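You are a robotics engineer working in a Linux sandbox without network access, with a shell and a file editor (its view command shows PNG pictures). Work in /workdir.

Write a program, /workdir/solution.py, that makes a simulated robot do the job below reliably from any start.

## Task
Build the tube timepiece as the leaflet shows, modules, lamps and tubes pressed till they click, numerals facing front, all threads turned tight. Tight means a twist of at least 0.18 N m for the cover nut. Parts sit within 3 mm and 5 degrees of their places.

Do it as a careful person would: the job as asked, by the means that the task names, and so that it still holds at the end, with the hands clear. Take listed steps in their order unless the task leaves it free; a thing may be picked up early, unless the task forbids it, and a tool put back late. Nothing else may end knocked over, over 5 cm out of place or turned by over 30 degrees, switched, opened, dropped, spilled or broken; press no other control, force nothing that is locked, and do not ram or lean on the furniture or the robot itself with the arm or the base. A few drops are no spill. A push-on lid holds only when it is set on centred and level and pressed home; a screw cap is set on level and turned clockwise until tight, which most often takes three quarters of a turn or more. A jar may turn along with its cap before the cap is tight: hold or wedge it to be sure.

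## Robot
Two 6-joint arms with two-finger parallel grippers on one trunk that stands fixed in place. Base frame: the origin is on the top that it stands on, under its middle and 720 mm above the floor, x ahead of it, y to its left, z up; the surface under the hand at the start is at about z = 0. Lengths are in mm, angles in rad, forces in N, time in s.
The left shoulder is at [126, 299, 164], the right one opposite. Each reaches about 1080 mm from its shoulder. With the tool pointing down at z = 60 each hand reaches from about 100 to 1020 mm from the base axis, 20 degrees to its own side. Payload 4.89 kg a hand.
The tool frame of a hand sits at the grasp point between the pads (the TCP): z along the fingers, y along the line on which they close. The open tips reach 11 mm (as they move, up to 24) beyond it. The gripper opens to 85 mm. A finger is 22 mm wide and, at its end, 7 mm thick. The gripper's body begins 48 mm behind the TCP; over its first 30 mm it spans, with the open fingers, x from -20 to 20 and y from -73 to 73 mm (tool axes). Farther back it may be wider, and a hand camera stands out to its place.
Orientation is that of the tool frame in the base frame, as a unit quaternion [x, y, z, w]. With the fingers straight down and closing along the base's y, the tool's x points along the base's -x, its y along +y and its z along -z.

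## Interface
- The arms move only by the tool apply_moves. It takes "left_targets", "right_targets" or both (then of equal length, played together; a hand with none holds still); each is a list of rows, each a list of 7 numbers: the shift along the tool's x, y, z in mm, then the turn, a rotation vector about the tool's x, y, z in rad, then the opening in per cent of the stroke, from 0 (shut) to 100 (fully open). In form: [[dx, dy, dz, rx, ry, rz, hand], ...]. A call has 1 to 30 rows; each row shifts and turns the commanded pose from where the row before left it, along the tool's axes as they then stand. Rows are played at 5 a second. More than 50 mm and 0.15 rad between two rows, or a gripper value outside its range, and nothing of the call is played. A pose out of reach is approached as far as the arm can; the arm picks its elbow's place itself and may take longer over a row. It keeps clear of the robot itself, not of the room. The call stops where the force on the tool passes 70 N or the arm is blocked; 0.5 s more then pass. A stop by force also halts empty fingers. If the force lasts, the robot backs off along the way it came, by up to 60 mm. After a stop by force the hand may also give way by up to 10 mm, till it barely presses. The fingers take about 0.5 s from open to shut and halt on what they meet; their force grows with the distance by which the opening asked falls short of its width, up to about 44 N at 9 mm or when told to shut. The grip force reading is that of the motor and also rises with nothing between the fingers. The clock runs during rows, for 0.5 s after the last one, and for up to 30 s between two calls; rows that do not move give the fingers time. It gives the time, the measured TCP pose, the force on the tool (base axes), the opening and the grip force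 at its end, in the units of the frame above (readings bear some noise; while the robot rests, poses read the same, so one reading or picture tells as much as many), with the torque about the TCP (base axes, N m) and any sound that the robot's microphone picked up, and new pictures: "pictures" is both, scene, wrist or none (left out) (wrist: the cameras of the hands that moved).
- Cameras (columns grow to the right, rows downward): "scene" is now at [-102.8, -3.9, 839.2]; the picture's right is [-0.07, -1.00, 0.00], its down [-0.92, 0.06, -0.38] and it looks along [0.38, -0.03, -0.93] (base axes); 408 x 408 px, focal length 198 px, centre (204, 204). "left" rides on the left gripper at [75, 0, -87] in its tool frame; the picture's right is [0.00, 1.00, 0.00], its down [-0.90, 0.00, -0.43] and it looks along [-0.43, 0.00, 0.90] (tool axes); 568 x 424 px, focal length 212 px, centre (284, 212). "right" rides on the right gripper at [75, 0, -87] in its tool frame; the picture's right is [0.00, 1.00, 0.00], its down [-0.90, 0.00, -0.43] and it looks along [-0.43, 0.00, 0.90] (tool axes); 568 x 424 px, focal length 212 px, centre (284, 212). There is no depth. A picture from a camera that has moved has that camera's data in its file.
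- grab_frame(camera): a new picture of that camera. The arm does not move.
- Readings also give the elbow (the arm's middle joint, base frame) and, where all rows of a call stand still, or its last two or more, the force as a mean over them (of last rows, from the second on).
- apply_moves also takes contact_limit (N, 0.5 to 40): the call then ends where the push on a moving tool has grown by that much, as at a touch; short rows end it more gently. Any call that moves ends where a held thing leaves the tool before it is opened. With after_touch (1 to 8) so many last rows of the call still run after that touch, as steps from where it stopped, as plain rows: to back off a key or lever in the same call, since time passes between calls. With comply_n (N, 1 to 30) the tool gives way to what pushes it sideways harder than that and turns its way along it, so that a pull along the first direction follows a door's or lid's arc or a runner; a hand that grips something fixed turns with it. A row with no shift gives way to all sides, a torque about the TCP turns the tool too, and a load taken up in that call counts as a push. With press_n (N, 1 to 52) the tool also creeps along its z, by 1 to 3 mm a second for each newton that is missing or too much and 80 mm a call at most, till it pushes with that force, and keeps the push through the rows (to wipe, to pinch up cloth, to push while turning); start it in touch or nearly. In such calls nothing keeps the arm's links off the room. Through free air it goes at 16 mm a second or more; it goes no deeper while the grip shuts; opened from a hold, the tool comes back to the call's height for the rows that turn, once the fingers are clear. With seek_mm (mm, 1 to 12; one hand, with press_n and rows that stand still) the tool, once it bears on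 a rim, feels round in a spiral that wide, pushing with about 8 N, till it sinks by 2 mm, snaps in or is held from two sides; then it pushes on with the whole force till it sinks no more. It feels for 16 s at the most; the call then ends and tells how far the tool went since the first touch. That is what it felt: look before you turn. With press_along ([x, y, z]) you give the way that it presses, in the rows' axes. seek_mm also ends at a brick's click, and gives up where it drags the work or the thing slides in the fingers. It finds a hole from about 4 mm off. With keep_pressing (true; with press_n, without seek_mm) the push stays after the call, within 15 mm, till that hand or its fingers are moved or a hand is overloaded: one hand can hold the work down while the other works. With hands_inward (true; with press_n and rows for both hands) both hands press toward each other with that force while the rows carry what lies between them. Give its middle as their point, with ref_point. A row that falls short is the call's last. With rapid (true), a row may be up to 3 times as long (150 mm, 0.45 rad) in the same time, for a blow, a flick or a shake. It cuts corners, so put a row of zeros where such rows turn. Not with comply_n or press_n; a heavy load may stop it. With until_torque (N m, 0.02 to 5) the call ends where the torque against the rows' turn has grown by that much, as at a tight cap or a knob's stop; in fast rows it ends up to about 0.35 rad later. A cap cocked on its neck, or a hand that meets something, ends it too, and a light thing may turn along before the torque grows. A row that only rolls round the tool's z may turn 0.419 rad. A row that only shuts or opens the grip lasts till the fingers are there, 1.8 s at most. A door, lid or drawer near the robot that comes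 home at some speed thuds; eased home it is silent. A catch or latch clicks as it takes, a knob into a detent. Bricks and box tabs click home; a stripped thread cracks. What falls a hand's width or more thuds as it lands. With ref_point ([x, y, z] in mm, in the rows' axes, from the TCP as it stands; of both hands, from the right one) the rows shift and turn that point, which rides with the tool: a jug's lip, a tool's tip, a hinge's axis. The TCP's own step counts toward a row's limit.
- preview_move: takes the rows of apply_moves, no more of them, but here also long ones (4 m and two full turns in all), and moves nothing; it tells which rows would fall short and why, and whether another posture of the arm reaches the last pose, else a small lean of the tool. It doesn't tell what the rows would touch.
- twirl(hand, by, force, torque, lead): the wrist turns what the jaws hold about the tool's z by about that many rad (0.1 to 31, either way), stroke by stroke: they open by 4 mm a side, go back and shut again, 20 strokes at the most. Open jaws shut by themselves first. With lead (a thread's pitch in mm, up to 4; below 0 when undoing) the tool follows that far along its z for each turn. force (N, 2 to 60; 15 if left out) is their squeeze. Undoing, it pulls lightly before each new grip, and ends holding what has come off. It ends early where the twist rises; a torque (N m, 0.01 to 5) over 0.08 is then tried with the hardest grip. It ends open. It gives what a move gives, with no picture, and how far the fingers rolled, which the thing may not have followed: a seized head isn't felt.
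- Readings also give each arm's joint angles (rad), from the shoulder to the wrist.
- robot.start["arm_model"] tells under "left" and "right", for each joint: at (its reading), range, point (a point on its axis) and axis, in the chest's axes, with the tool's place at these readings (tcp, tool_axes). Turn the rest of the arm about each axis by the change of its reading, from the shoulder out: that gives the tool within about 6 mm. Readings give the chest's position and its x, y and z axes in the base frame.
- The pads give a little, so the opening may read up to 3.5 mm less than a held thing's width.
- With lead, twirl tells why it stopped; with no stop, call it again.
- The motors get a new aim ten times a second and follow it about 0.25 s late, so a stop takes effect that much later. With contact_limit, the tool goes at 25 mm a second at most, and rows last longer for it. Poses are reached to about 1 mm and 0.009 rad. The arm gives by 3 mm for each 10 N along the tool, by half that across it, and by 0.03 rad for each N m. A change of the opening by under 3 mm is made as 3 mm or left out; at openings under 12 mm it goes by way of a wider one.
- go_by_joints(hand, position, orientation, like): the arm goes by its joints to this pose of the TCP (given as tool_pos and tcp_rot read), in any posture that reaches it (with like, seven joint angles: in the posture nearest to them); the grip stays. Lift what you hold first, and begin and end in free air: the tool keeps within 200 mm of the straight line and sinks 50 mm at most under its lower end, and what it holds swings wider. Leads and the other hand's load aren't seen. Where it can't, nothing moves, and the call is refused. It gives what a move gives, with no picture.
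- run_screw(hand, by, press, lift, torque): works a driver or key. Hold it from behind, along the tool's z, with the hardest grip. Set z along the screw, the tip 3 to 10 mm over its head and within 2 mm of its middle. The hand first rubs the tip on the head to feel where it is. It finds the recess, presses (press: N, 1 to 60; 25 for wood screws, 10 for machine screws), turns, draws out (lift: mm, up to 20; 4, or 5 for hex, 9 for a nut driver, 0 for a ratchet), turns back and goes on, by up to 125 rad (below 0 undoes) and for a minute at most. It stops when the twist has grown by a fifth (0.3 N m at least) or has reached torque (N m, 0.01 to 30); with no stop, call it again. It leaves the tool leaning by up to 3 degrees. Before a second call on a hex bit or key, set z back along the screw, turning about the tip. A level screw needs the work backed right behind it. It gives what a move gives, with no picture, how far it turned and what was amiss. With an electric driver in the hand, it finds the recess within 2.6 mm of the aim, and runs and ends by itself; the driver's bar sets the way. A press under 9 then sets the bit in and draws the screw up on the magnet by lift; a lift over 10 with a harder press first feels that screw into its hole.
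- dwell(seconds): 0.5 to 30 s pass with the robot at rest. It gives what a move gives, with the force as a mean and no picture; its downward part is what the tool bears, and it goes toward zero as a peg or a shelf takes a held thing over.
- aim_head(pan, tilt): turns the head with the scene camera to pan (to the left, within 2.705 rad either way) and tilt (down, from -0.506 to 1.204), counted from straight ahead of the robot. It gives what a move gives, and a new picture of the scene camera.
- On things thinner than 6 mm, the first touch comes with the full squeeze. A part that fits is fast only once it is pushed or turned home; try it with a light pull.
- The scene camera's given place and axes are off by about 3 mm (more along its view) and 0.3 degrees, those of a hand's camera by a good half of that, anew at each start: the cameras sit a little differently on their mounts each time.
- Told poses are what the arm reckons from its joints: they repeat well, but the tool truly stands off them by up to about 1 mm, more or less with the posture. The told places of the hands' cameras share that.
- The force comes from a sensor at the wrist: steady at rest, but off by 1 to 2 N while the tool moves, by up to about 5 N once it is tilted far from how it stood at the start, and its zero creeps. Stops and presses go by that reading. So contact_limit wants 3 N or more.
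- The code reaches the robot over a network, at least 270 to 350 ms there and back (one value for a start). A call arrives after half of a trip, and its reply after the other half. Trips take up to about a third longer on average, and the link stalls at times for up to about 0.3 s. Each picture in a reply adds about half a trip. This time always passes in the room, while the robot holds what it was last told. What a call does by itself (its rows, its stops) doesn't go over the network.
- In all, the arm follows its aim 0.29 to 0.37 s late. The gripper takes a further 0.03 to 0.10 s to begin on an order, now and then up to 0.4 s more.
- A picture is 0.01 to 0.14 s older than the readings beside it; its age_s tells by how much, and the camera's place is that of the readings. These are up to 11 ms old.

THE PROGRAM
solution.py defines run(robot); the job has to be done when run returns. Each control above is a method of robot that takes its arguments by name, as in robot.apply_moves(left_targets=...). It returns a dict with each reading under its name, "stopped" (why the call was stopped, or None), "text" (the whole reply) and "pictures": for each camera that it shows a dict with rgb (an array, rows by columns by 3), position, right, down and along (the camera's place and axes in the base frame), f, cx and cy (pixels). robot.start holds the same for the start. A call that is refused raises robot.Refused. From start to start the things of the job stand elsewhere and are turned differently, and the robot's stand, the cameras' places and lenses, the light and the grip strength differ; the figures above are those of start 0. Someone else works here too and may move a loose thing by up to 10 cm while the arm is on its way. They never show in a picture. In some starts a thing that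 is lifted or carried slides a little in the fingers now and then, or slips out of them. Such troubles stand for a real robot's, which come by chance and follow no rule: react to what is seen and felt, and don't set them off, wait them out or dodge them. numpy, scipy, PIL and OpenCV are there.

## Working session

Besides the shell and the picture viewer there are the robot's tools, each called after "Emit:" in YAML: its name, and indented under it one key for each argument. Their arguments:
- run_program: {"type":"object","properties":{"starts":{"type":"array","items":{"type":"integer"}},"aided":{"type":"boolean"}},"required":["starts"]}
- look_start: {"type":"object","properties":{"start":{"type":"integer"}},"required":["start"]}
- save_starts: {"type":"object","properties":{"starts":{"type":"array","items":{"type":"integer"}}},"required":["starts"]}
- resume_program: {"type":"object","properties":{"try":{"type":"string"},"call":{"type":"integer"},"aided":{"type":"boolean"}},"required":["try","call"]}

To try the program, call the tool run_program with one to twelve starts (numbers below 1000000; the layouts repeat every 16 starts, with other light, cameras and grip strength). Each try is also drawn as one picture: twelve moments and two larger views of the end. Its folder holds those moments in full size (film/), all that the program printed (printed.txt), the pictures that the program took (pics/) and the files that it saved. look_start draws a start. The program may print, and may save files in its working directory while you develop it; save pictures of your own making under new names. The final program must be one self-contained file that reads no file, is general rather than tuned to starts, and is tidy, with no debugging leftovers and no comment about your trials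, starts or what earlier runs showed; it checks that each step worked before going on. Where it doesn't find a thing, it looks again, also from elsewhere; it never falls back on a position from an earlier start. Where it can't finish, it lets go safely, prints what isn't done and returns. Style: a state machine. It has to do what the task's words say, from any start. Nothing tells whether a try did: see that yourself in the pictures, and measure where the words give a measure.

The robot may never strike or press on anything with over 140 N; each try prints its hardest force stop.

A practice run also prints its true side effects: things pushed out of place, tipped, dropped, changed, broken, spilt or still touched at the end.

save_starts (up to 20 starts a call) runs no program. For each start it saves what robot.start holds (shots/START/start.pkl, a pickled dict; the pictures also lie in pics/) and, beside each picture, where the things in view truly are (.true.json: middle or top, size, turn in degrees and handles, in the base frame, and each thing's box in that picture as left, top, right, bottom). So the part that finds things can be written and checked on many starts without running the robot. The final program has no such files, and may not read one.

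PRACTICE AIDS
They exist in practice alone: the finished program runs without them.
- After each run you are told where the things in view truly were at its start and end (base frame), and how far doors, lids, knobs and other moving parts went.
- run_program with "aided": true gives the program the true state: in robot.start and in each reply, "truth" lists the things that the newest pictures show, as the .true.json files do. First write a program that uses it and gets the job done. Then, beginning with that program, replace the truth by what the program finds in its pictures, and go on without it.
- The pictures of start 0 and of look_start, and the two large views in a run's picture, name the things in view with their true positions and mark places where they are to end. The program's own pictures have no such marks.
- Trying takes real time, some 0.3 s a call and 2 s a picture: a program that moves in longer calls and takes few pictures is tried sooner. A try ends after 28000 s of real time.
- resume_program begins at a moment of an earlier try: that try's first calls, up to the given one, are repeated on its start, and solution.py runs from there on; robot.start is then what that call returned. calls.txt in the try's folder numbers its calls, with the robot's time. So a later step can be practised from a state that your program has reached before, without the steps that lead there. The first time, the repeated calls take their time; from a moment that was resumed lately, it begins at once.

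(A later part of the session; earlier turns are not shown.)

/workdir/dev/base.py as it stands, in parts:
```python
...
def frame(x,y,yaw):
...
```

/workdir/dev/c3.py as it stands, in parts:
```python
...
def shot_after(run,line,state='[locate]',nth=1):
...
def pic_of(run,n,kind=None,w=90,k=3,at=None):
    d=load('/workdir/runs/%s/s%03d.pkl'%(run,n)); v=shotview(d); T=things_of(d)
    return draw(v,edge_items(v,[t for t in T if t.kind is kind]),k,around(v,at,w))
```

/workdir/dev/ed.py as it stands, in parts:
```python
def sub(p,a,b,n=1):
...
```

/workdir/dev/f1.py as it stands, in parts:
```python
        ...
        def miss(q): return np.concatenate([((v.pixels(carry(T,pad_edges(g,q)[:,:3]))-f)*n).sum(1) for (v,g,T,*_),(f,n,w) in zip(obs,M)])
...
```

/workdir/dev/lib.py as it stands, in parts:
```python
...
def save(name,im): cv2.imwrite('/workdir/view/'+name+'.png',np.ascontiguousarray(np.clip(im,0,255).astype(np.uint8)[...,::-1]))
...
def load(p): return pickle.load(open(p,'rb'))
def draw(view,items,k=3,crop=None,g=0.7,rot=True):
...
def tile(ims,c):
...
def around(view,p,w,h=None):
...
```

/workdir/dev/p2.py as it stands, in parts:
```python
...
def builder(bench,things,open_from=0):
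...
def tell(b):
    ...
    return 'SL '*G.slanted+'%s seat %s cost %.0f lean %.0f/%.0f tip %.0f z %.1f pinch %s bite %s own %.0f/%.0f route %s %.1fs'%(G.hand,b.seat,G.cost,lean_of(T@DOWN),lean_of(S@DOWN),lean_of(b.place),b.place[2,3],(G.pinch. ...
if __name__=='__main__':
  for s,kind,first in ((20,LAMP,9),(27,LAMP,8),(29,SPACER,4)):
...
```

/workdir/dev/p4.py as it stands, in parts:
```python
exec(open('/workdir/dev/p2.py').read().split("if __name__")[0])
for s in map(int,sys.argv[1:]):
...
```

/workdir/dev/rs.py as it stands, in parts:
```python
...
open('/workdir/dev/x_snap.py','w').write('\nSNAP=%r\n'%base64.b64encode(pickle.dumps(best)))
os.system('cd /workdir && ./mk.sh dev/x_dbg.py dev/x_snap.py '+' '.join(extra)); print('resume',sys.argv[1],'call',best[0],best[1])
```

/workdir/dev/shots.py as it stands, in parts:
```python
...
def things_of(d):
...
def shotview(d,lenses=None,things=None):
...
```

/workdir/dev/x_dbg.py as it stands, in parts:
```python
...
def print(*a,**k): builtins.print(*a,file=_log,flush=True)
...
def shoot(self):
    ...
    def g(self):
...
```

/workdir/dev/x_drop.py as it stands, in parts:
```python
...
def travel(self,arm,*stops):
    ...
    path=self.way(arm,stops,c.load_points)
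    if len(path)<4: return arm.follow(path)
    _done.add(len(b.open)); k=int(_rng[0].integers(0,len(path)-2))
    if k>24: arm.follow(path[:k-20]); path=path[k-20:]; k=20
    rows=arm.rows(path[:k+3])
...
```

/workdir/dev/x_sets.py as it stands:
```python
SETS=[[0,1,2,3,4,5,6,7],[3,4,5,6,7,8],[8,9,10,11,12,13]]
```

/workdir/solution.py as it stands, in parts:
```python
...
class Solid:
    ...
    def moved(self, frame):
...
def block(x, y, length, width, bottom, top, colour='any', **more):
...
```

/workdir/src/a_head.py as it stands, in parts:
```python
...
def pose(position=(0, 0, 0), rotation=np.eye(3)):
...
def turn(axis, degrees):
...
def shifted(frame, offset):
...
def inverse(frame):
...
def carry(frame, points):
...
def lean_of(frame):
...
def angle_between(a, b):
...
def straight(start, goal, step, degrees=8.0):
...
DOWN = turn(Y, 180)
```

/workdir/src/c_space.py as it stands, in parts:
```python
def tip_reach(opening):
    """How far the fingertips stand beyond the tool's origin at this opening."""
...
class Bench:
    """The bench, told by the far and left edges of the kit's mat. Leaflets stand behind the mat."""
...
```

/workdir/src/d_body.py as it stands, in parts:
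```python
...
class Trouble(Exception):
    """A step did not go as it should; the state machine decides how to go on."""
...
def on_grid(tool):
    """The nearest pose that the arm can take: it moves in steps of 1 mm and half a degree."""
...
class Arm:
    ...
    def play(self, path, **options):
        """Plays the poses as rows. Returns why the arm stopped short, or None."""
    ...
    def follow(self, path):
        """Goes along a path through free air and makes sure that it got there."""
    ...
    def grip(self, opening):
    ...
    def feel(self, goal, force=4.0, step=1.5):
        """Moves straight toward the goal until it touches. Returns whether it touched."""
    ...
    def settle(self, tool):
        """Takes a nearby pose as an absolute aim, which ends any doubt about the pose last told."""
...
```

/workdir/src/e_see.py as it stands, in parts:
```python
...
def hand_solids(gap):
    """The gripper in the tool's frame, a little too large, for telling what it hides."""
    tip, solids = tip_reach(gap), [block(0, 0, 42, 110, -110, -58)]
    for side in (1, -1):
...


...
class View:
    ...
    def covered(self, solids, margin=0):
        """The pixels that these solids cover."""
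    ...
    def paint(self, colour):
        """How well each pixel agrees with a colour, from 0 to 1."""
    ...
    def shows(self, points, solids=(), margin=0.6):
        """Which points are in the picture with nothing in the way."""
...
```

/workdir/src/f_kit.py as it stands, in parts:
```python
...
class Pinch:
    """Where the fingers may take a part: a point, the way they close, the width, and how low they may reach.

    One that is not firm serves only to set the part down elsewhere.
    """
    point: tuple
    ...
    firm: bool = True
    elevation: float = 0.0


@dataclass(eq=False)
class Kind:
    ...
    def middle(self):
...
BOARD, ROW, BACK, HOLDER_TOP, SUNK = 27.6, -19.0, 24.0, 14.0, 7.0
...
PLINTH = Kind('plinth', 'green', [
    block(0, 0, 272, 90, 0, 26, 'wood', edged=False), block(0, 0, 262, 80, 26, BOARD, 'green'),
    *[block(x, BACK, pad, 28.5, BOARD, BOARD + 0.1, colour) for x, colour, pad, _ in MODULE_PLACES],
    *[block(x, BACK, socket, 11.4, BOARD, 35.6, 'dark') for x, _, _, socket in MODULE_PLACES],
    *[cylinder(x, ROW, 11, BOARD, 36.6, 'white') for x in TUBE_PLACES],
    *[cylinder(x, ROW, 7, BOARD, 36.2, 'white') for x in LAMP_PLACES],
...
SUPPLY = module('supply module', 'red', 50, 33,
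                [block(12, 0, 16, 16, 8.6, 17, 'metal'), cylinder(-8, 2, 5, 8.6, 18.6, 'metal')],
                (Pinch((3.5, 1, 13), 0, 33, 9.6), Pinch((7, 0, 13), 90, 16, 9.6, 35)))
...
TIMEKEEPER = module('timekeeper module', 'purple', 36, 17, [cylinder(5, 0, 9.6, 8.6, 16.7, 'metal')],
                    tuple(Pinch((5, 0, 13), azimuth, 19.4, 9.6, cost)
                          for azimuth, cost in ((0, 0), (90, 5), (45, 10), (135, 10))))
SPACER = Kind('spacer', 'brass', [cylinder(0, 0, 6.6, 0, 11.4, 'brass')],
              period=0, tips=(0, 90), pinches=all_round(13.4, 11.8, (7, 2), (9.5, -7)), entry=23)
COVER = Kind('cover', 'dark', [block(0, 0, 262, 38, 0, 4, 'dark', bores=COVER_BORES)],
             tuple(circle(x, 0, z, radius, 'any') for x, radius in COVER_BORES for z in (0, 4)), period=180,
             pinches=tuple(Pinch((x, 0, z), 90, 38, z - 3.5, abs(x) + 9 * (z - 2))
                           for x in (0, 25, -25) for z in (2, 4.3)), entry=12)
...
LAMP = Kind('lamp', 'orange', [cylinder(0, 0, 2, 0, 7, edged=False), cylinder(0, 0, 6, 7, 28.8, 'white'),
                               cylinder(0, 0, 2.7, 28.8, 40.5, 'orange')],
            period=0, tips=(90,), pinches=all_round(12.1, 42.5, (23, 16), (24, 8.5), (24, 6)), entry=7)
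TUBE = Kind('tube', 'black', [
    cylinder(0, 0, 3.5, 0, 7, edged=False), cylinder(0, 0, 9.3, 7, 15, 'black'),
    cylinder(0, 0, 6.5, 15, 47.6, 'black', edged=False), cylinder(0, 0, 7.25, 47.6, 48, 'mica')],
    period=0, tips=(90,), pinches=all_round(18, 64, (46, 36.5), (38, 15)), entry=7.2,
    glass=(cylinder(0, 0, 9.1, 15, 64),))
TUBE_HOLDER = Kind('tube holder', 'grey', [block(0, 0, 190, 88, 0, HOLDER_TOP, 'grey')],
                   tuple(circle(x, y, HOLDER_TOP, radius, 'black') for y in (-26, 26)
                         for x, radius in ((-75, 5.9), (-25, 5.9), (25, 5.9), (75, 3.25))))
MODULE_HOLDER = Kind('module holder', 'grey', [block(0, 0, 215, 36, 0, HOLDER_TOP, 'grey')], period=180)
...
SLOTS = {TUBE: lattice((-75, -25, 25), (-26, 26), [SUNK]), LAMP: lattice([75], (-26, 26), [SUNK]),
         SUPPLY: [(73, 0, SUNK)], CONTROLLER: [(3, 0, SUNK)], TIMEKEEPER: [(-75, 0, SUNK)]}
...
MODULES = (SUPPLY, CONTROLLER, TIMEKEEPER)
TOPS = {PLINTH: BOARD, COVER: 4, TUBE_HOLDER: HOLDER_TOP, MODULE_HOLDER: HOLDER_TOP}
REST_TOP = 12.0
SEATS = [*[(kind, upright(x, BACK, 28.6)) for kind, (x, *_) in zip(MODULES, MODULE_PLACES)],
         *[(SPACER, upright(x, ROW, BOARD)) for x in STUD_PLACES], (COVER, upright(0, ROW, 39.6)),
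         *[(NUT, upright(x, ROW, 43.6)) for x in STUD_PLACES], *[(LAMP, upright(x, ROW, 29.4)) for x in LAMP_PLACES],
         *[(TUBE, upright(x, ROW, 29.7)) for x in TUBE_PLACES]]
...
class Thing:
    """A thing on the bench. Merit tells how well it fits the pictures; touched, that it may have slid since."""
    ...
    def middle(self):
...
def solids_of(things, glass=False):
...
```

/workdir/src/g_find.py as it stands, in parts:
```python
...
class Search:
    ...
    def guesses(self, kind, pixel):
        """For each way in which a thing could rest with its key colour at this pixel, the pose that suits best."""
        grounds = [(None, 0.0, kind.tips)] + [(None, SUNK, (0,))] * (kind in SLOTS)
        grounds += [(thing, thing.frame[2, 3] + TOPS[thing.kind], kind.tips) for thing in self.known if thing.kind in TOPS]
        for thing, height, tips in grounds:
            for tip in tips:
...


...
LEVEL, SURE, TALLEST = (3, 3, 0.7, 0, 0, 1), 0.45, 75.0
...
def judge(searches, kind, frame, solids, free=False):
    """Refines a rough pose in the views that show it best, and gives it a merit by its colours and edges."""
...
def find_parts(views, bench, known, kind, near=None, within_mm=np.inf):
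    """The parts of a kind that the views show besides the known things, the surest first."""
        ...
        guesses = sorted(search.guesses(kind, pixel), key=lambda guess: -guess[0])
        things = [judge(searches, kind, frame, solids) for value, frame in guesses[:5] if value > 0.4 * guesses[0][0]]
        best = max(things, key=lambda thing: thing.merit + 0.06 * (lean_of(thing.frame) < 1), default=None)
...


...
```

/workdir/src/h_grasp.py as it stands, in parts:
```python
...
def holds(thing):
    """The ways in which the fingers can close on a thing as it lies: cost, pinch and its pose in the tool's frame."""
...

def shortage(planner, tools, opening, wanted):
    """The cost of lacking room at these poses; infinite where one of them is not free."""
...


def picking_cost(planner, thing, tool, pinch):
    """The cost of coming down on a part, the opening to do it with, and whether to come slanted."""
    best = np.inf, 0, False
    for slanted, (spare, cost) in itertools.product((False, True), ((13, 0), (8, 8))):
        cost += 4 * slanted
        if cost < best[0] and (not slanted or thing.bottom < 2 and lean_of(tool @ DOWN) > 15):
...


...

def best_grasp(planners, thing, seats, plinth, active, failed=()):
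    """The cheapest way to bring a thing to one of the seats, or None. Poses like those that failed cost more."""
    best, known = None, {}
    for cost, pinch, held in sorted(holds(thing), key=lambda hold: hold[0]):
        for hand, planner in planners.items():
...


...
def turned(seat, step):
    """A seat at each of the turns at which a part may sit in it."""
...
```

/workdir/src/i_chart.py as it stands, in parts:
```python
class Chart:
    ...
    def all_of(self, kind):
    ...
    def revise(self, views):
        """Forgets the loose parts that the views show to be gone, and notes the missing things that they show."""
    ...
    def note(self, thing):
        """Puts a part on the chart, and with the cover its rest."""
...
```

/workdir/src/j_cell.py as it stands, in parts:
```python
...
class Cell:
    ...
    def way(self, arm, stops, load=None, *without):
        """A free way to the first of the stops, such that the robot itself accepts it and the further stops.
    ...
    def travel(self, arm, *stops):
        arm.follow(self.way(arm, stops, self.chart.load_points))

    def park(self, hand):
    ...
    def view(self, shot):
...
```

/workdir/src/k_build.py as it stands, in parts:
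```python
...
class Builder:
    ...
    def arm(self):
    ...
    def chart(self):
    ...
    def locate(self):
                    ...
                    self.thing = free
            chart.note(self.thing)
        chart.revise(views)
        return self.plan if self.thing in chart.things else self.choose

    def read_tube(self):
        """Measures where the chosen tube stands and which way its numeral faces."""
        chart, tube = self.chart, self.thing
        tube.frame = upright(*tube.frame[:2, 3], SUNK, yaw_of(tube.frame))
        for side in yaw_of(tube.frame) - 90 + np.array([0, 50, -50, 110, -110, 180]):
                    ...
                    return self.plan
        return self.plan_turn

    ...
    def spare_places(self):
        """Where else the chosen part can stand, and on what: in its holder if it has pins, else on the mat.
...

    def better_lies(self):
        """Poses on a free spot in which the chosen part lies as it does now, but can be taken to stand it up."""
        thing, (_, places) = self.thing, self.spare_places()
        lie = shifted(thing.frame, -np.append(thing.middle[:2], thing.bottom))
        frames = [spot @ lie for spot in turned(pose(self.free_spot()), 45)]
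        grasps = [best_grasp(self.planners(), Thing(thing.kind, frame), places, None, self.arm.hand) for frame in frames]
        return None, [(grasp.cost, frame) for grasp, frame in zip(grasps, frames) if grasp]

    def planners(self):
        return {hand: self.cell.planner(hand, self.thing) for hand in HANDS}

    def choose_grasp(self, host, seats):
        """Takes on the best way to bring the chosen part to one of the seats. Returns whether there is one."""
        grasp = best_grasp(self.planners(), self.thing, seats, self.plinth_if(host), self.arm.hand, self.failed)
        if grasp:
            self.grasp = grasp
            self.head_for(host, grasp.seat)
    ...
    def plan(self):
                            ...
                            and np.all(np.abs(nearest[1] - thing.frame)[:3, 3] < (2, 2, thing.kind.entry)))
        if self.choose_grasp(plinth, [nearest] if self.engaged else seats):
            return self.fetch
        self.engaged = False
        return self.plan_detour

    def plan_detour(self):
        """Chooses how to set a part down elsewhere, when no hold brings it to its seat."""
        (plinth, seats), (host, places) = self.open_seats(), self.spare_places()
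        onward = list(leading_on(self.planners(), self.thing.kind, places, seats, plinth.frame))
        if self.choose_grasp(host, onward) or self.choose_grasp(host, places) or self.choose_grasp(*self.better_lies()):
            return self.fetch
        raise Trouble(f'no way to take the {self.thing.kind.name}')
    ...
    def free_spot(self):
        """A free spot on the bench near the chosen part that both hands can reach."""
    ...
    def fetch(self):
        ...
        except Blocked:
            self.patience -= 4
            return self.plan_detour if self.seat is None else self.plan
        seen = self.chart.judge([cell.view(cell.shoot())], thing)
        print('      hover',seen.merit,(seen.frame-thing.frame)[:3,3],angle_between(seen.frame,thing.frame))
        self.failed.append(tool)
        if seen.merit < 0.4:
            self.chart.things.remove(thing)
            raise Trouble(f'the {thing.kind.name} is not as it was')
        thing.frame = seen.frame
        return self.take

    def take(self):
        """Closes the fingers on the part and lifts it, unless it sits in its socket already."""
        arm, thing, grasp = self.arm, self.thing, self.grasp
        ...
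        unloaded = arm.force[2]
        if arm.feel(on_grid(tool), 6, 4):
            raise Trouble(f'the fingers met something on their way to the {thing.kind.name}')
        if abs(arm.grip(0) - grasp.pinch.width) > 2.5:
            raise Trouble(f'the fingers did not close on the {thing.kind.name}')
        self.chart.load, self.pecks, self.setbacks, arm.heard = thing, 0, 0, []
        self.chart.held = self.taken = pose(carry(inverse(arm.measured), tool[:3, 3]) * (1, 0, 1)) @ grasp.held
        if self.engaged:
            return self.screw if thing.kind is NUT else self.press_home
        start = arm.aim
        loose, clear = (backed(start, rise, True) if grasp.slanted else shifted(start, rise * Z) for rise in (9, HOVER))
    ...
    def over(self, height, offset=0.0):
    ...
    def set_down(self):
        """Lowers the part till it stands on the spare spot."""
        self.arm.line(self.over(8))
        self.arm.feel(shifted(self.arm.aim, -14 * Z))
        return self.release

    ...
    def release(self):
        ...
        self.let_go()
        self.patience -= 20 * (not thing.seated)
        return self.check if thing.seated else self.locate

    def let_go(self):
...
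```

```bash
cd /workdir && cat > /tmp/e6.py <<'EOF'
exec(open('/workdir/dev/ed.py').read())
H='src/h_grasp.py'; K='src/k_build.py'
sub('src/f_kit.py',"    One that is not firm serves only to set the part down elsewhere.\n","    One that is not firm serves only to set the part down elsewhere. A rough one takes it however it comes.\n")
sub('src/f_kit.py',"    elevation: float = 0.0\n","    elevation: float = 0.0\n    rough: bool = False\n")
sub('src/g_find.py',"[(None, SUNK, (0,))] * (kind in SLOTS)","[(None, SUNK, (0,))] * (kind in (*MODULES, LAMP))")
sub(H,'def shortage(','''def rough_holds(thing):
    """More ways to close on a thing, that go only by its outline as the fingers come down on it."""
    points, found = carry(thing.frame, thing.kind.points), []
    for yaw, lean, aside in itertools.product(range(0, 360, 15), (0, 15, -15, 32, -32), (0, 7, -7, 14, -14)):
        tool = pose(thing.middle) @ turn(Z, yaw) @ DOWN @ turn(Y, lean) @ pose(aside * X)
        between = carry(inverse(tool), points)
        between = between[np.abs(between[:, 0]) < 9]
        if len(between) > 3 and np.ptp(between[:, 1]) < 58:
            (_, left, top), (_, width, height) = between.min(0), np.ptp(between, axis=0)
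            for share in (0.9, 0.75, 0.6, 0.45):
                origin = (0, left + width / 2, top + min(share * height, 20) - tip_reach(width))
                found.append((abs(lean) / 2 + abs(aside) + width + 60 * (1 - share),
                              Pinch(thing.kind.middle, 0, width, 0, firm=False, rough=True),
                              inverse(tool @ pose(origin)) @ thing.frame))
    return found


def shortage(''')
sub(H,'''    best = np.inf, 0, False
    for slanted, (spare, cost) in itertools.product((False, True), ((13, 0), (8, 8))):
''','''    best, spares = (np.inf, 0, False), ((26, -10),) * pinch.rough + ((13, 0), (8, 8))
    for slanted, (spare, cost) in itertools.product((False, True), spares):
''')
sub(H,"((26, -10),) * pinch.rough + ((13, 0), (8, 8))","((26, 0), (13, 12), (8, 20)) if pinch.rough else ((13, 0), (8, 8))")
sub(H,"def best_grasp(planners, thing, seats, plinth, active, failed=()):","def best_grasp(planners, thing, seats, plinth, active, failed=(), ways=holds):")
sub(H,"in sorted(holds(thing), key","in sorted(ways(thing), key")
sub(K,"""    def choose_grasp(self, host, seats):""","""    def choose_grasp(self, host, seats, ways=holds):""")
sub(K,"self.arm.hand, self.failed)\n        if grasp:","self.arm.hand, self.failed, ways)\n        if grasp:")
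between(K,"    def better_lies","    def planners",'''    def better_lies(self):
        """Poses on a free spot in which the chosen part lies as it does now, best such that it can be stood up."""
        thing, (_, places) = self.thing, self.spare_places()
        lie = shifted(thing.frame, 2 * Z - np.append(thing.middle[:2], thing.bottom))
        frames = [spot @ lie for spot in turned(pose(self.free_spot()), 45)]
        grasps = [best_grasp(self.planners(), Thing(thing.kind, frame), places, None, self.arm.hand) for frame in frames]
        return None, [(grasp.cost if grasp else 300, frame) for grasp, frame in zip(grasps, frames)]

    @property
    def stubborn(self):
        """Whether two tries at the chosen part have failed where it lies, outside of its holder."""
        thing = self.thing
        in_holder = thing.kind in SLOTS and lean_of(thing.frame) < 5 and abs(thing.frame[2, 3] - SUNK) < 1.5
        return not in_holder and sum(np.linalg.norm(miss[:2, 3] - thing.middle[:2]) < 40 for miss in self.failed) > 1

''')
sub(K,'''        if self.choose_grasp(plinth, [nearest] if self.engaged else seats):''','''        if self.stubborn and not self.engaged:
            return self.plan_rough
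        if self.choose_grasp(plinth, [nearest] if self.engaged else seats):''')
sub(K,'''            return self.fetch
        raise Trouble(f'no way to take the {self.thing.kind.name}')

''','''            return self.fetch
        return self.plan_rough

    def plan_rough(self):
        """Chooses how to catch a part that lies awkwardly, and move it to a free spot where it can settle."""
        if not self.choose_grasp(*self.better_lies(), rough_holds):
            raise Trouble(f'no way to take the {self.thing.kind.name}')
        return self.fetch

''')
sub(K,'''            chart.note(self.thing)
        chart.revise(views)
''','''            chart.note(self.thing)
        else:
            self.failed.append(thing.frame)
            if self.stubborn:
                chart.note(thing)
                return self.plan_rough
        chart.revise(views)
''')
between(K,"            self.patience -= 4\n            return self.plan_detour if","    def take(",'''            self.patience -= 4
            return self.plan_rough if grasp.pinch.rough else self.plan_detour if self.seat is None else self.plan
        self.failed.append(tool)
        if not grasp.pinch.rough:
            seen = self.chart.judge([cell.view(cell.shoot())], thing)
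            print('      hover',seen.merit,(seen.frame-thing.frame)[:3,3],angle_between(seen.frame,thing.frame))
            if seen.merit < 0.4:
                self.chart.things.remove(thing)
                raise Trouble(f'the {thing.kind.name} is not as it was')
            thing.frame = seen.frame
        return self.take

''')
sub(K,'''        if arm.feel(on_grid(tool), 6, 4):
            raise Trouble(f'the fingers met something on their way to the {thing.kind.name}')
        if abs(arm.grip(0) - grasp.pinch.width) > 2.5:
''','''        if arm.feel(on_grid(tool), 6, 4):
            if not grasp.pinch.rough:
                raise Trouble(f'the fingers met something on their way to the {thing.kind.name}')
            arm.play([shifted(arm.measured, 3 * Z)])
        arm.grip(0)
        if grasp.pinch.rough:
            grasp.pinch.width = max(arm.gap, 5)
        if abs(arm.gap - grasp.pinch.width) > 2.5:
''')
sub(K,'''        self.arm.line(self.over(8))
        self.arm.feel(shifted(self.arm.aim, -14 * Z))
''','''        if not self.arm.feel(self.over(8), 5, 4):
            self.arm.feel(shifted(self.arm.aim, -16 * Z))
''')
sub(K,"        self.patience -= 20 * (not thing.seated)\n        return self.check if thing.seated else self.locate\n",'''        if thing.seated:
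            return self.check
        self.patience, self.failed = self.patience - 20, []
        return self.locate
''')
sub('src/j_cell.py','''        arm.follow(self.way(arm, stops, self.chart.load_points))
''','''        """Goes to the first of the stops; with a part in hand, at half the speed."""
        path = self.way(arm, stops, self.chart.load_points)
        if self.chart.load:
            path = [tool for start, goal in zip([arm.aim, *path], path) for tool in straight(start, goal, 23.5, 8.1)]
        arm.follow(path)
''')
sub('dev/x_dbg.py',"plan_turn ","plan_turn plan_rough ")
sub('dev/x_drop.py',"    if len(path)<4:","    path=[tool for start, goal in zip([arm.aim, *path], path) for tool in straight(start, goal, 23.5, 8.1)]\n    if len(path)<4:")
sub('dev/x_drop.py',"if k>24: arm.follow(path[:k-20]); path=path[k-20:]; k=20","if k>24: arm.play(path[:k-20]); path=path[k-20:]; k=20")
EOF
python3 /tmp/e6.py; cat > /tmp/t.py <<'EOF'
exec(open('/workdir/dev/p2.py').read().split("if __name__")[0])
for run,line,kind,at in (('047_start55',375,COVER,(309,41,18)),('047_start55',140,TIMEKEEPER,(445,-166,8)),('047_start60',47,SUPPLY,(376,-53,20)),('047_start50',87,SPACER,(178,165,43)),('047_start54',56,LAMP,(203,138,34))):
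    n,l=shot_after(run,line); d=load('/workdir/runs/%s/s%03d.pkl'%(run,n+1)); b=builder(Bench(*d['bench']),things_of(d),[k for k,_ in SEATS].index(kind))
    b.thing=min(b.chart.all_of(kind),key=lambda t:np.linalg.norm(t.middle-at)); b.plan=b.plan_rough
    r=tell(b); print(kind.name,b.thing.middle.round(),r[:30],r[-14:],b.grasp and (b.grasp.pinch.width.round(),b.grasp.opening.round(),(b.thing.frame@inverse(b.grasp.held))[:3,3].round()))
EOF
python3 /tmp/t.py
```

```text
Traceback (most recent call last):
  File "/tmp/t.py", line 4, in <module>
    b.thing=min(b.chart.all_of(kind),key=lambda t:np.linalg.norm(t.middle-at)); b.plan=b.plan_rough
            ~~~^^^^^^^^^^^^^^^^^^^^^^^^^^^^^^^^^^^^^^^^^^^^^^^^^^^^^^^^^^^^^^^
ValueError: min() iterable argument is empty
```

```bash
cd /workdir && cat > /tmp/t.py <<'EOF'
exec(open('/workdir/dev/p2.py').read().split("if __name__")[0])
for run,line,kind,at in (('047_start55',375,COVER,(309,41,18)),('047_start55',140,TIMEKEEPER,(445,-166,8)),('047_start60',47,SUPPLY,(376,-53,20)),('047_start50',87,SPACER,(178,165,43)),('047_start54',56,LAMP,(203,138,34))):
    n,l=shot_after(run,line)
    for m in (n+1,n):
        d=load('/workdir/runs/%s/s%03d.pkl'%(run,m)); b=builder(Bench(*d['bench']),things_of(d),[k for k,_ in SEATS].index(kind))
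        if b.chart.all_of(kind): break
    b.thing=min(b.chart.all_of(kind),key=lambda t:np.linalg.norm(t.middle-at)); b.plan=b.plan_rough
    r=tell(b); print(kind.name,b.thing.middle.round(),r[:40],r[-14:],b.grasp and (round(b.grasp.pinch.width),round(b.grasp.opening),(b.thing.frame@inverse(b.grasp.held))[:3,3].round()))
EOF
python3 /tmp/t.py
cat > dev/t1.py <<'EOF'
# lying tubes: what find_parts makes of them
exec(open('/workdir/dev/c3.py').read())
from multiprocessing import Pool
DEBUG=False
jobs=[]
for s in (48,51,53,54,57):
    for f in sorted(glob.glob('/workdir/runs/047_start%d/s[0-9]*.pkl'%s))[12::3]:
        d=load(f)
        if d['load'] is None and any(t['name']=='digit tube' and t['tilt']>60 and np.linalg.norm(t['centre']-d['pic']['position'])<300 for t in d['truth']): jobs.append(f)
def one(f):
    d=load(f); T=[t for t in d['truth'] if t['name']=='digit tube']; B=Bench(*d['bench'])
    known=[t for t in things_of(d) if t.kind is not TUBE or t.seated or lean_of(t.frame)<5 and any(np.linalg.norm(u['centre']-t.middle)<5 for u in T)]
    v=shotview(d,things=known); global SURE; SURE=0.2; F=find_parts([v],B,known,TUBE); good=[]; bad=[]
    for t in F:
        if min(np.linalg.norm(u['centre']-t.middle) for u in T)>7: bad.append((t.merit,f[-20:],t.middle.round(),round(lean_of(t.frame))))
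    for u in T:
        if u['tilt']>60 and np.linalg.norm(u['centre']-v.eye)<300 and v.shows(np.array([u['centre']])+[[0,0,9],[12,0,9],[-12,0,9],[0,12,9],[0,-12,9]],solids_of(known)).all():
            good.append((max([t.merit for t in F if np.linalg.norm(u['centre']-t.middle)<7],default=0),f[-20:],u['centre']))
    return good,bad
with Pool(2) as p: R=p.map(one,jobs)
G=sorted(sum([r[0] for r in R],[]),key=lambda r:r[0]); Bd=sorted(sum([r[1] for r in R],[]),key=lambda r:-r[0]); pickle.dump((G,Bd),open('/tmp/t1.pkl','wb'))
print(len(jobs),'true',np.round([g[0] for g in G],2)); print('false',np.round([b[0] for b in Bd[:25]],2))
EOF
time python3 dev/t1.py
```

```text
cover [309.  40.  16.] right seat None cost 366 lean 32/32 tip  route 11 14.7s (18, 31, array([289.,  66.,  42.]))
timekeeper module [ 445. -166.    7.] right seat None cost 84 lean 0/0 tip 36   route 6 16.8s (28, 54, array([ 431., -164.,   24.]))
supply module [376. -49.  10.] right seat None cost 403 lean 0/0 tip 17 route 19 30.1s (26, 52, array([376., -49.,  26.]))
spacer [255. 110.  33.] right seat None cost 18 lean 0/0 tip 0 z 4 route 4 0.8s (12, 38, array([255., 110.,  53.]))
lamp [203. 139.  34.] right seat None cost 156 lean 15/15 tip  route 33 16.1s (22, 48, array([211., 141.,  60.]))
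187 true [0.   0.   0.   0.   0.   0.   0.   0.   0.   0.   0.   0.   0.   0.   0.   0.   0.   0.   0.   0.   0.   0.   0.   0.   0.   0.   0.   0.   0.   0.   0.   0.   0.   0.   0.   0.   0.   0.   0.
 0.   0.   0.   0.   0.   0.   0.   0.   0.   0.   0.   0.   0.   0.   0.   0.   0.   0.   0.   0.   0.   0.   0.   0.   0.   0.   0.   0.   0.   0.   0.   0.   0.   0.   0.   0.   0.   0.   0.
 0.   0.   0.   0.   0.   0.   0.   0.   0.   0.   0.   0.   0.   0.   0.   0.   0.   0.   0.   0.   0.   0.   0.   0.   0.   0.   0.   0.   0.   0.   0.   0.   0.   0.   0.   0.   0.   0.   0.
 0.   0.   0.   0.   0.   0.   0.   0.   0.   0.   0.   0.   0.   0.   0.   0.   0.   0.   0.   0.   0.   0.   0.   0.   0.   0.   0.   0.   0.   0.   0.   0.   0.   0.   0.   0.   0.   0.39 0.42
 0.45 0.45 0.5  0.53 0.53 0.54 0.55 0.59 0.64 0.65 0.66 0.68 0.68 0.68 0.69 0.7  0.72 0.76 0.77 0.79 0.88]
false [0.9  0.73 0.73 0.73 0.7  0.7  0.69 0.69 0.67 0.66 0.66 0.66 0.64 0.63 0.63 0.63 0.63 0.62 0.62 0.62 0.61 0.61 0.6  0.6  0.6 ]
real	1m4.622s
user	2m3.128s
sys	0m3.981s
```

```bash
cd /workdir && cat > /tmp/v.py <<'EOF'
exec(open('/workdir/dev/c3.py').read())
G,Bd=pickle.load(open('/tmp/t1.pkl','rb')); ims=[]
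for m,f,c,*_ in G[3:115:14]+G[-2:]+Bd[:25:5]:
    d=load('/workdir/runs/047_'+f[f.index('start'):]); v=shotview(d); a=draw(v,[],2,around(v,c,55))
    v.image=np.dstack([255*v.paint('black'),255*v.paint('mica'),0*v.paint('mica')]); ims.append(np.vstack([a,draw(v,[],2,around(v,c,55))[::2]]))
save('a',tile(ims,5))
EOF
python3 /tmp/v.py
```

```text
(no output)
```

View /workdir/view/a.png

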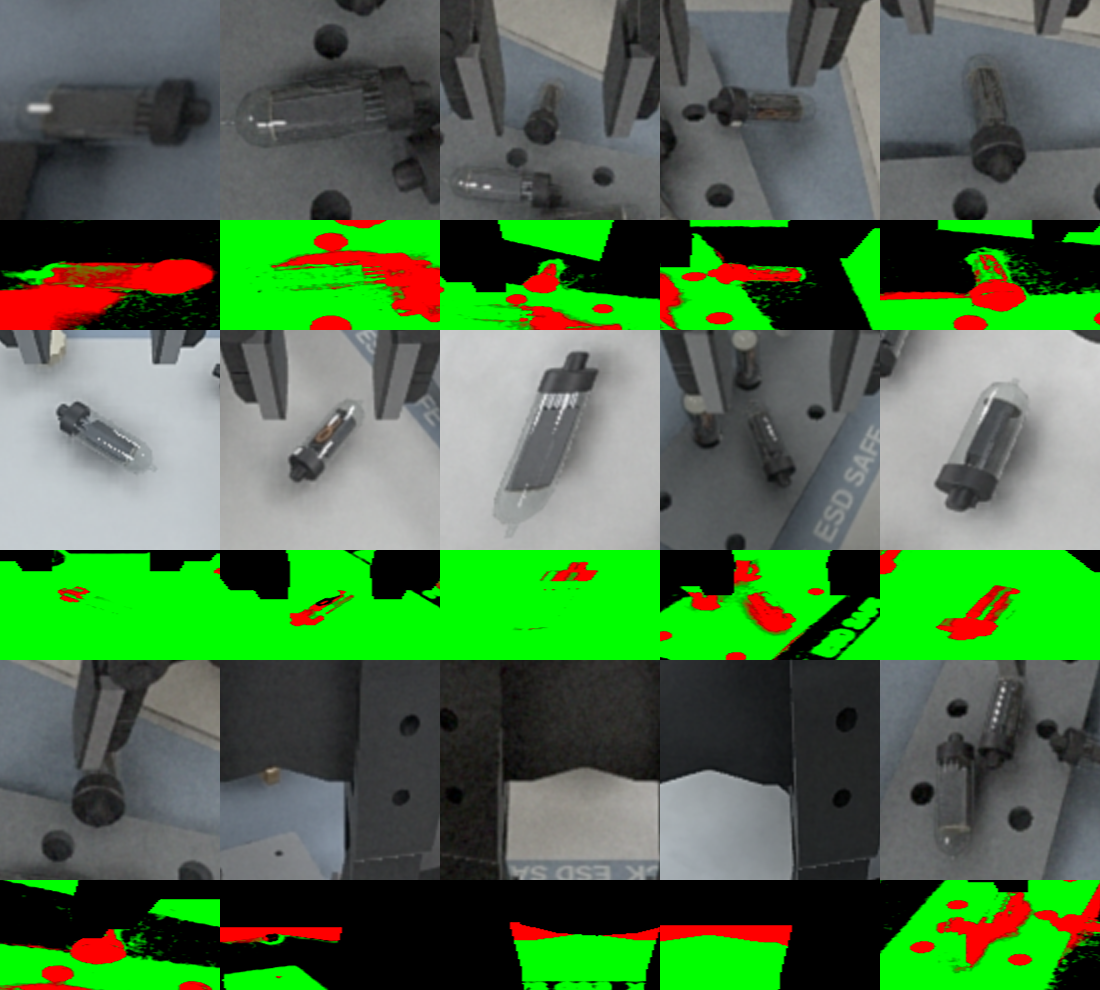

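```bash
cd /workdir && cat > /tmp/e7.py <<'EOF'
exec(open('/workdir/dev/ed.py').read())
sub('src/e_see.py',"[block(0, 0, 42, 110, -110, -58)]","[block(0, 0, 42, 110, -110, -58), block(0, 0, 30, 90, -60, -49)]")
sub('src/f_kit.py',"TOPS = {PLINTH: BOARD, COVER: 4, TUBE_HOLDER: HOLDER_TOP, MODULE_HOLDER: HOLDER_TOP}","TOPS = {PLINTH: (BOARD, 36.4), COVER: (4,), TUBE_HOLDER: (HOLDER_TOP,), MODULE_HOLDER: (HOLDER_TOP,)}")
sub('src/g_find.py',"        grounds += [(thing, thing.frame[2, 3] + TOPS[thing.kind], kind.tips) for thing in self.known if thing.kind in TOPS]\n","        grounds += [(thing, thing.frame[2, 3] + top, kind.tips) for thing in self.known\n                    for top in TOPS.get(thing.kind, ())]\n")
sub('src/g_find.py',"guesses[:5]","guesses[:6]")
sub('src/h_grasp.py',"(0.9, 0.75, 0.6, 0.45)","(0.9, 0.7, 0.5, 0.25)")
EOF
python3 /tmp/e7.py; cat > /tmp/v.py <<'EOF'
exec(open('/workdir/dev/c3.py').read())
G,Bd=pickle.load(open('/tmp/t1.pkl','rb')); ims=[]
for m,f,c,*_ in Bd[5:20:5]:
    d=load('/workdir/runs/047_'+f[f.index('start'):]); v=shotview(d); m=v.covered([s.moved(d['measured']) for s in hand_solids(d['gap'])]); v.image[m,0]+=60; ims.append(draw(v,[],1,(120,200,450,424)))
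save('a',tile(ims,3))
EOF
python3 /tmp/v.py; echo "SETS=[[0,1,2,3,4,5,6,7]]" > dev/x_sets.py; ./mk.sh dev/x_dbg.py dev/x_drop.py dev/x_sets.py; (cd /tmp && python3 /workdir/solution.py)
```

```text
(no output)
```

View /workdir/view/a.png

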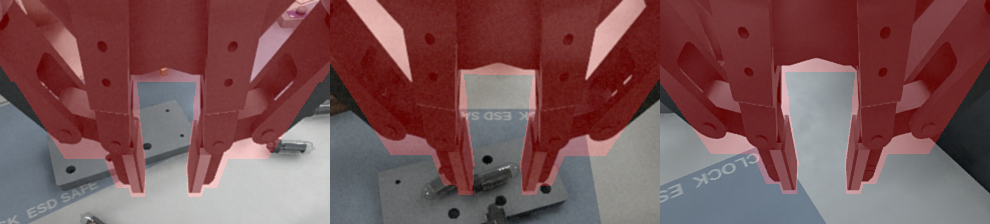

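```bash
cd /workdir; wc -l src/*.py | tail -15; cat mk.sh; cat dev/x_sets.py; ls tries 2>/dev/null | tail -3; ls | head -40
```

```text
    77 src/a_head.py
    85 src/b_arm.py
   214 src/c_space.py
   151 src/d_body.py
   275 src/e_see.py
   170 src/f_kit.py
   237 src/g_find.py
   169 src/h_grasp.py
   123 src/i_chart.py
   162 src/j_cell.py
   653 src/k_build.py
  2316 total
#!/bin/sh
# usage: mk.sh [experiment.py]  -> solution.py from the library parts and an experiment
cd /workdir && cat src/[a-z]_*.py "$@" > solution.py
SETS=[[0,1,2,3,4,5,6,7]]
bak
dev
lg.sh
lg2.sh
mk.sh
pics
runs
shots
sm.sh
solution.py
src
start0
view
```

```bash
cd /workdir; cat dev/x_drop.py; cat dev/ds.py
```

```text
_done=set(); _rng=[None]
_travel=Cell.travel
def travel(self,arm,*stops):
    b=_builder[0]; c=self.chart
    if not(c and c.load and len(stops)>1 and len(b.open) not in _done): return _travel(self,arm,*stops)
    path=self.way(arm,stops,c.load_points)
    path=[tool for start, goal in zip([arm.aim, *path], path) for tool in straight(start, goal, 23.5, 8.1)]
    if len(path)<4: return arm.follow(path)
    _done.add(len(b.open)); k=int(_rng[0].integers(0,len(path)-2))
    if k>24: arm.play(path[:k-20]); path=path[k-20:]; k=20
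    rows=arm.rows(path[:k+3])
    for r in rows[arm.hand+'_targets'][k:]: r[6]=min((b.grasp.pinch.width+14)/0.85,100)
    arm.reply=arm.robot.apply_moves(**rows); arm.aim=path[k+2]; arm.grip(0); b.patience+=20
    raise Trouble('DROP %s at %s'%(c.load.kind.name,path[k+1][:3,3].round()))
Cell.travel=travel
_attempt=Builder.attempt
def attempt(self,state,otherwise=None):
    if _rng[0] is None:
        _rng[0]=np.random.default_rng(int(self.cell.robot.start['pictures']['scene']['rgb'].sum()))
        self.open=SETS[int(_rng[0].integers(len(SETS)))][:]; print('OPEN',self.open)
    r=_attempt(self,state,otherwise)
    if otherwise and self.patience<100 and self.open:
        print('GIVEUP',self.kind.name)
        for s in (self.carry_away,self.put_down): _attempt(self,s)
        self.open.pop(0); self.patience=PATIENCE; self.failed=[]; self.thing=self.thing if self.thing in self.chart.things else self.chart.plinth
        return self.choose
    return r
Builder.attempt=attempt
_shoot2=Cell.shoot; _seen=[None]
def shoot2(self):
    s=_shoot2(self); b=_builder[0]
    if _truth[0] and b.open and not self.chart.load and not self.chart.floor:
        T=[(t['centre'],t['tilt']) for t in _truth[0] if t['name']==_names[b.kind] and all(np.linalg.norm(t['centre']-u.middle)>6 for u in self.chart.all_of(b.kind))]
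        if T and T!=_seen[0]: print('      UNCHARTED',b.kind.name,T); _seen[0]=T
    return s
Cell.shoot=shoot2
import sys,glob,re
from collections import Counter
bad_only=len(sys.argv)>2
tot=Counter()
for d in sorted(glob.glob('/workdir/runs/%s_start*'%sys.argv[1])):
    L=open(d+'/log.txt').read().split('\n'); cur=None
    for i,l in enumerate(L):
        m=re.search(r'DROP (.*) at (.*)',l)
        if m: cur=dict(kind=m[1].split()[0],at=m[2],line=i+1,rest=None,tr=Counter(),det=0)
        elif cur:
            if 'UNCHARTED' in l and not cur['rest']: cur['rest']=re.sub(r'\.0|[ ]','',l.split('[',1)[1])[:52]
            elif l.startswith('[plan_detour'): cur['det']+=1
            elif l.startswith('[check') and 'not on its seat' not in L[i+1] or l.startswith('GIVEUP'):
                ok=l[0]=='['; tot[cur['kind'],ok]+=1
                if not ok or (cur['tr'] and not bad_only): print(d[-2:],'L%d'%cur['line'],cur['kind'],'OK' if ok else 'FAIL',cur['rest'],'det',cur['det'],'; '.join('%dx %s'%(n,t) for t,n in cur['tr'].most_common(3)))
                cur=None
            elif l and l[0] not in ' [': cur['tr'][re.sub(r'the (left|right) |the ','',l)[:48]]+=1
    if 'Traceback' in '\n'.join(L): print(d[-2:],'CRASH')
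print(sorted(tot.items()))
```

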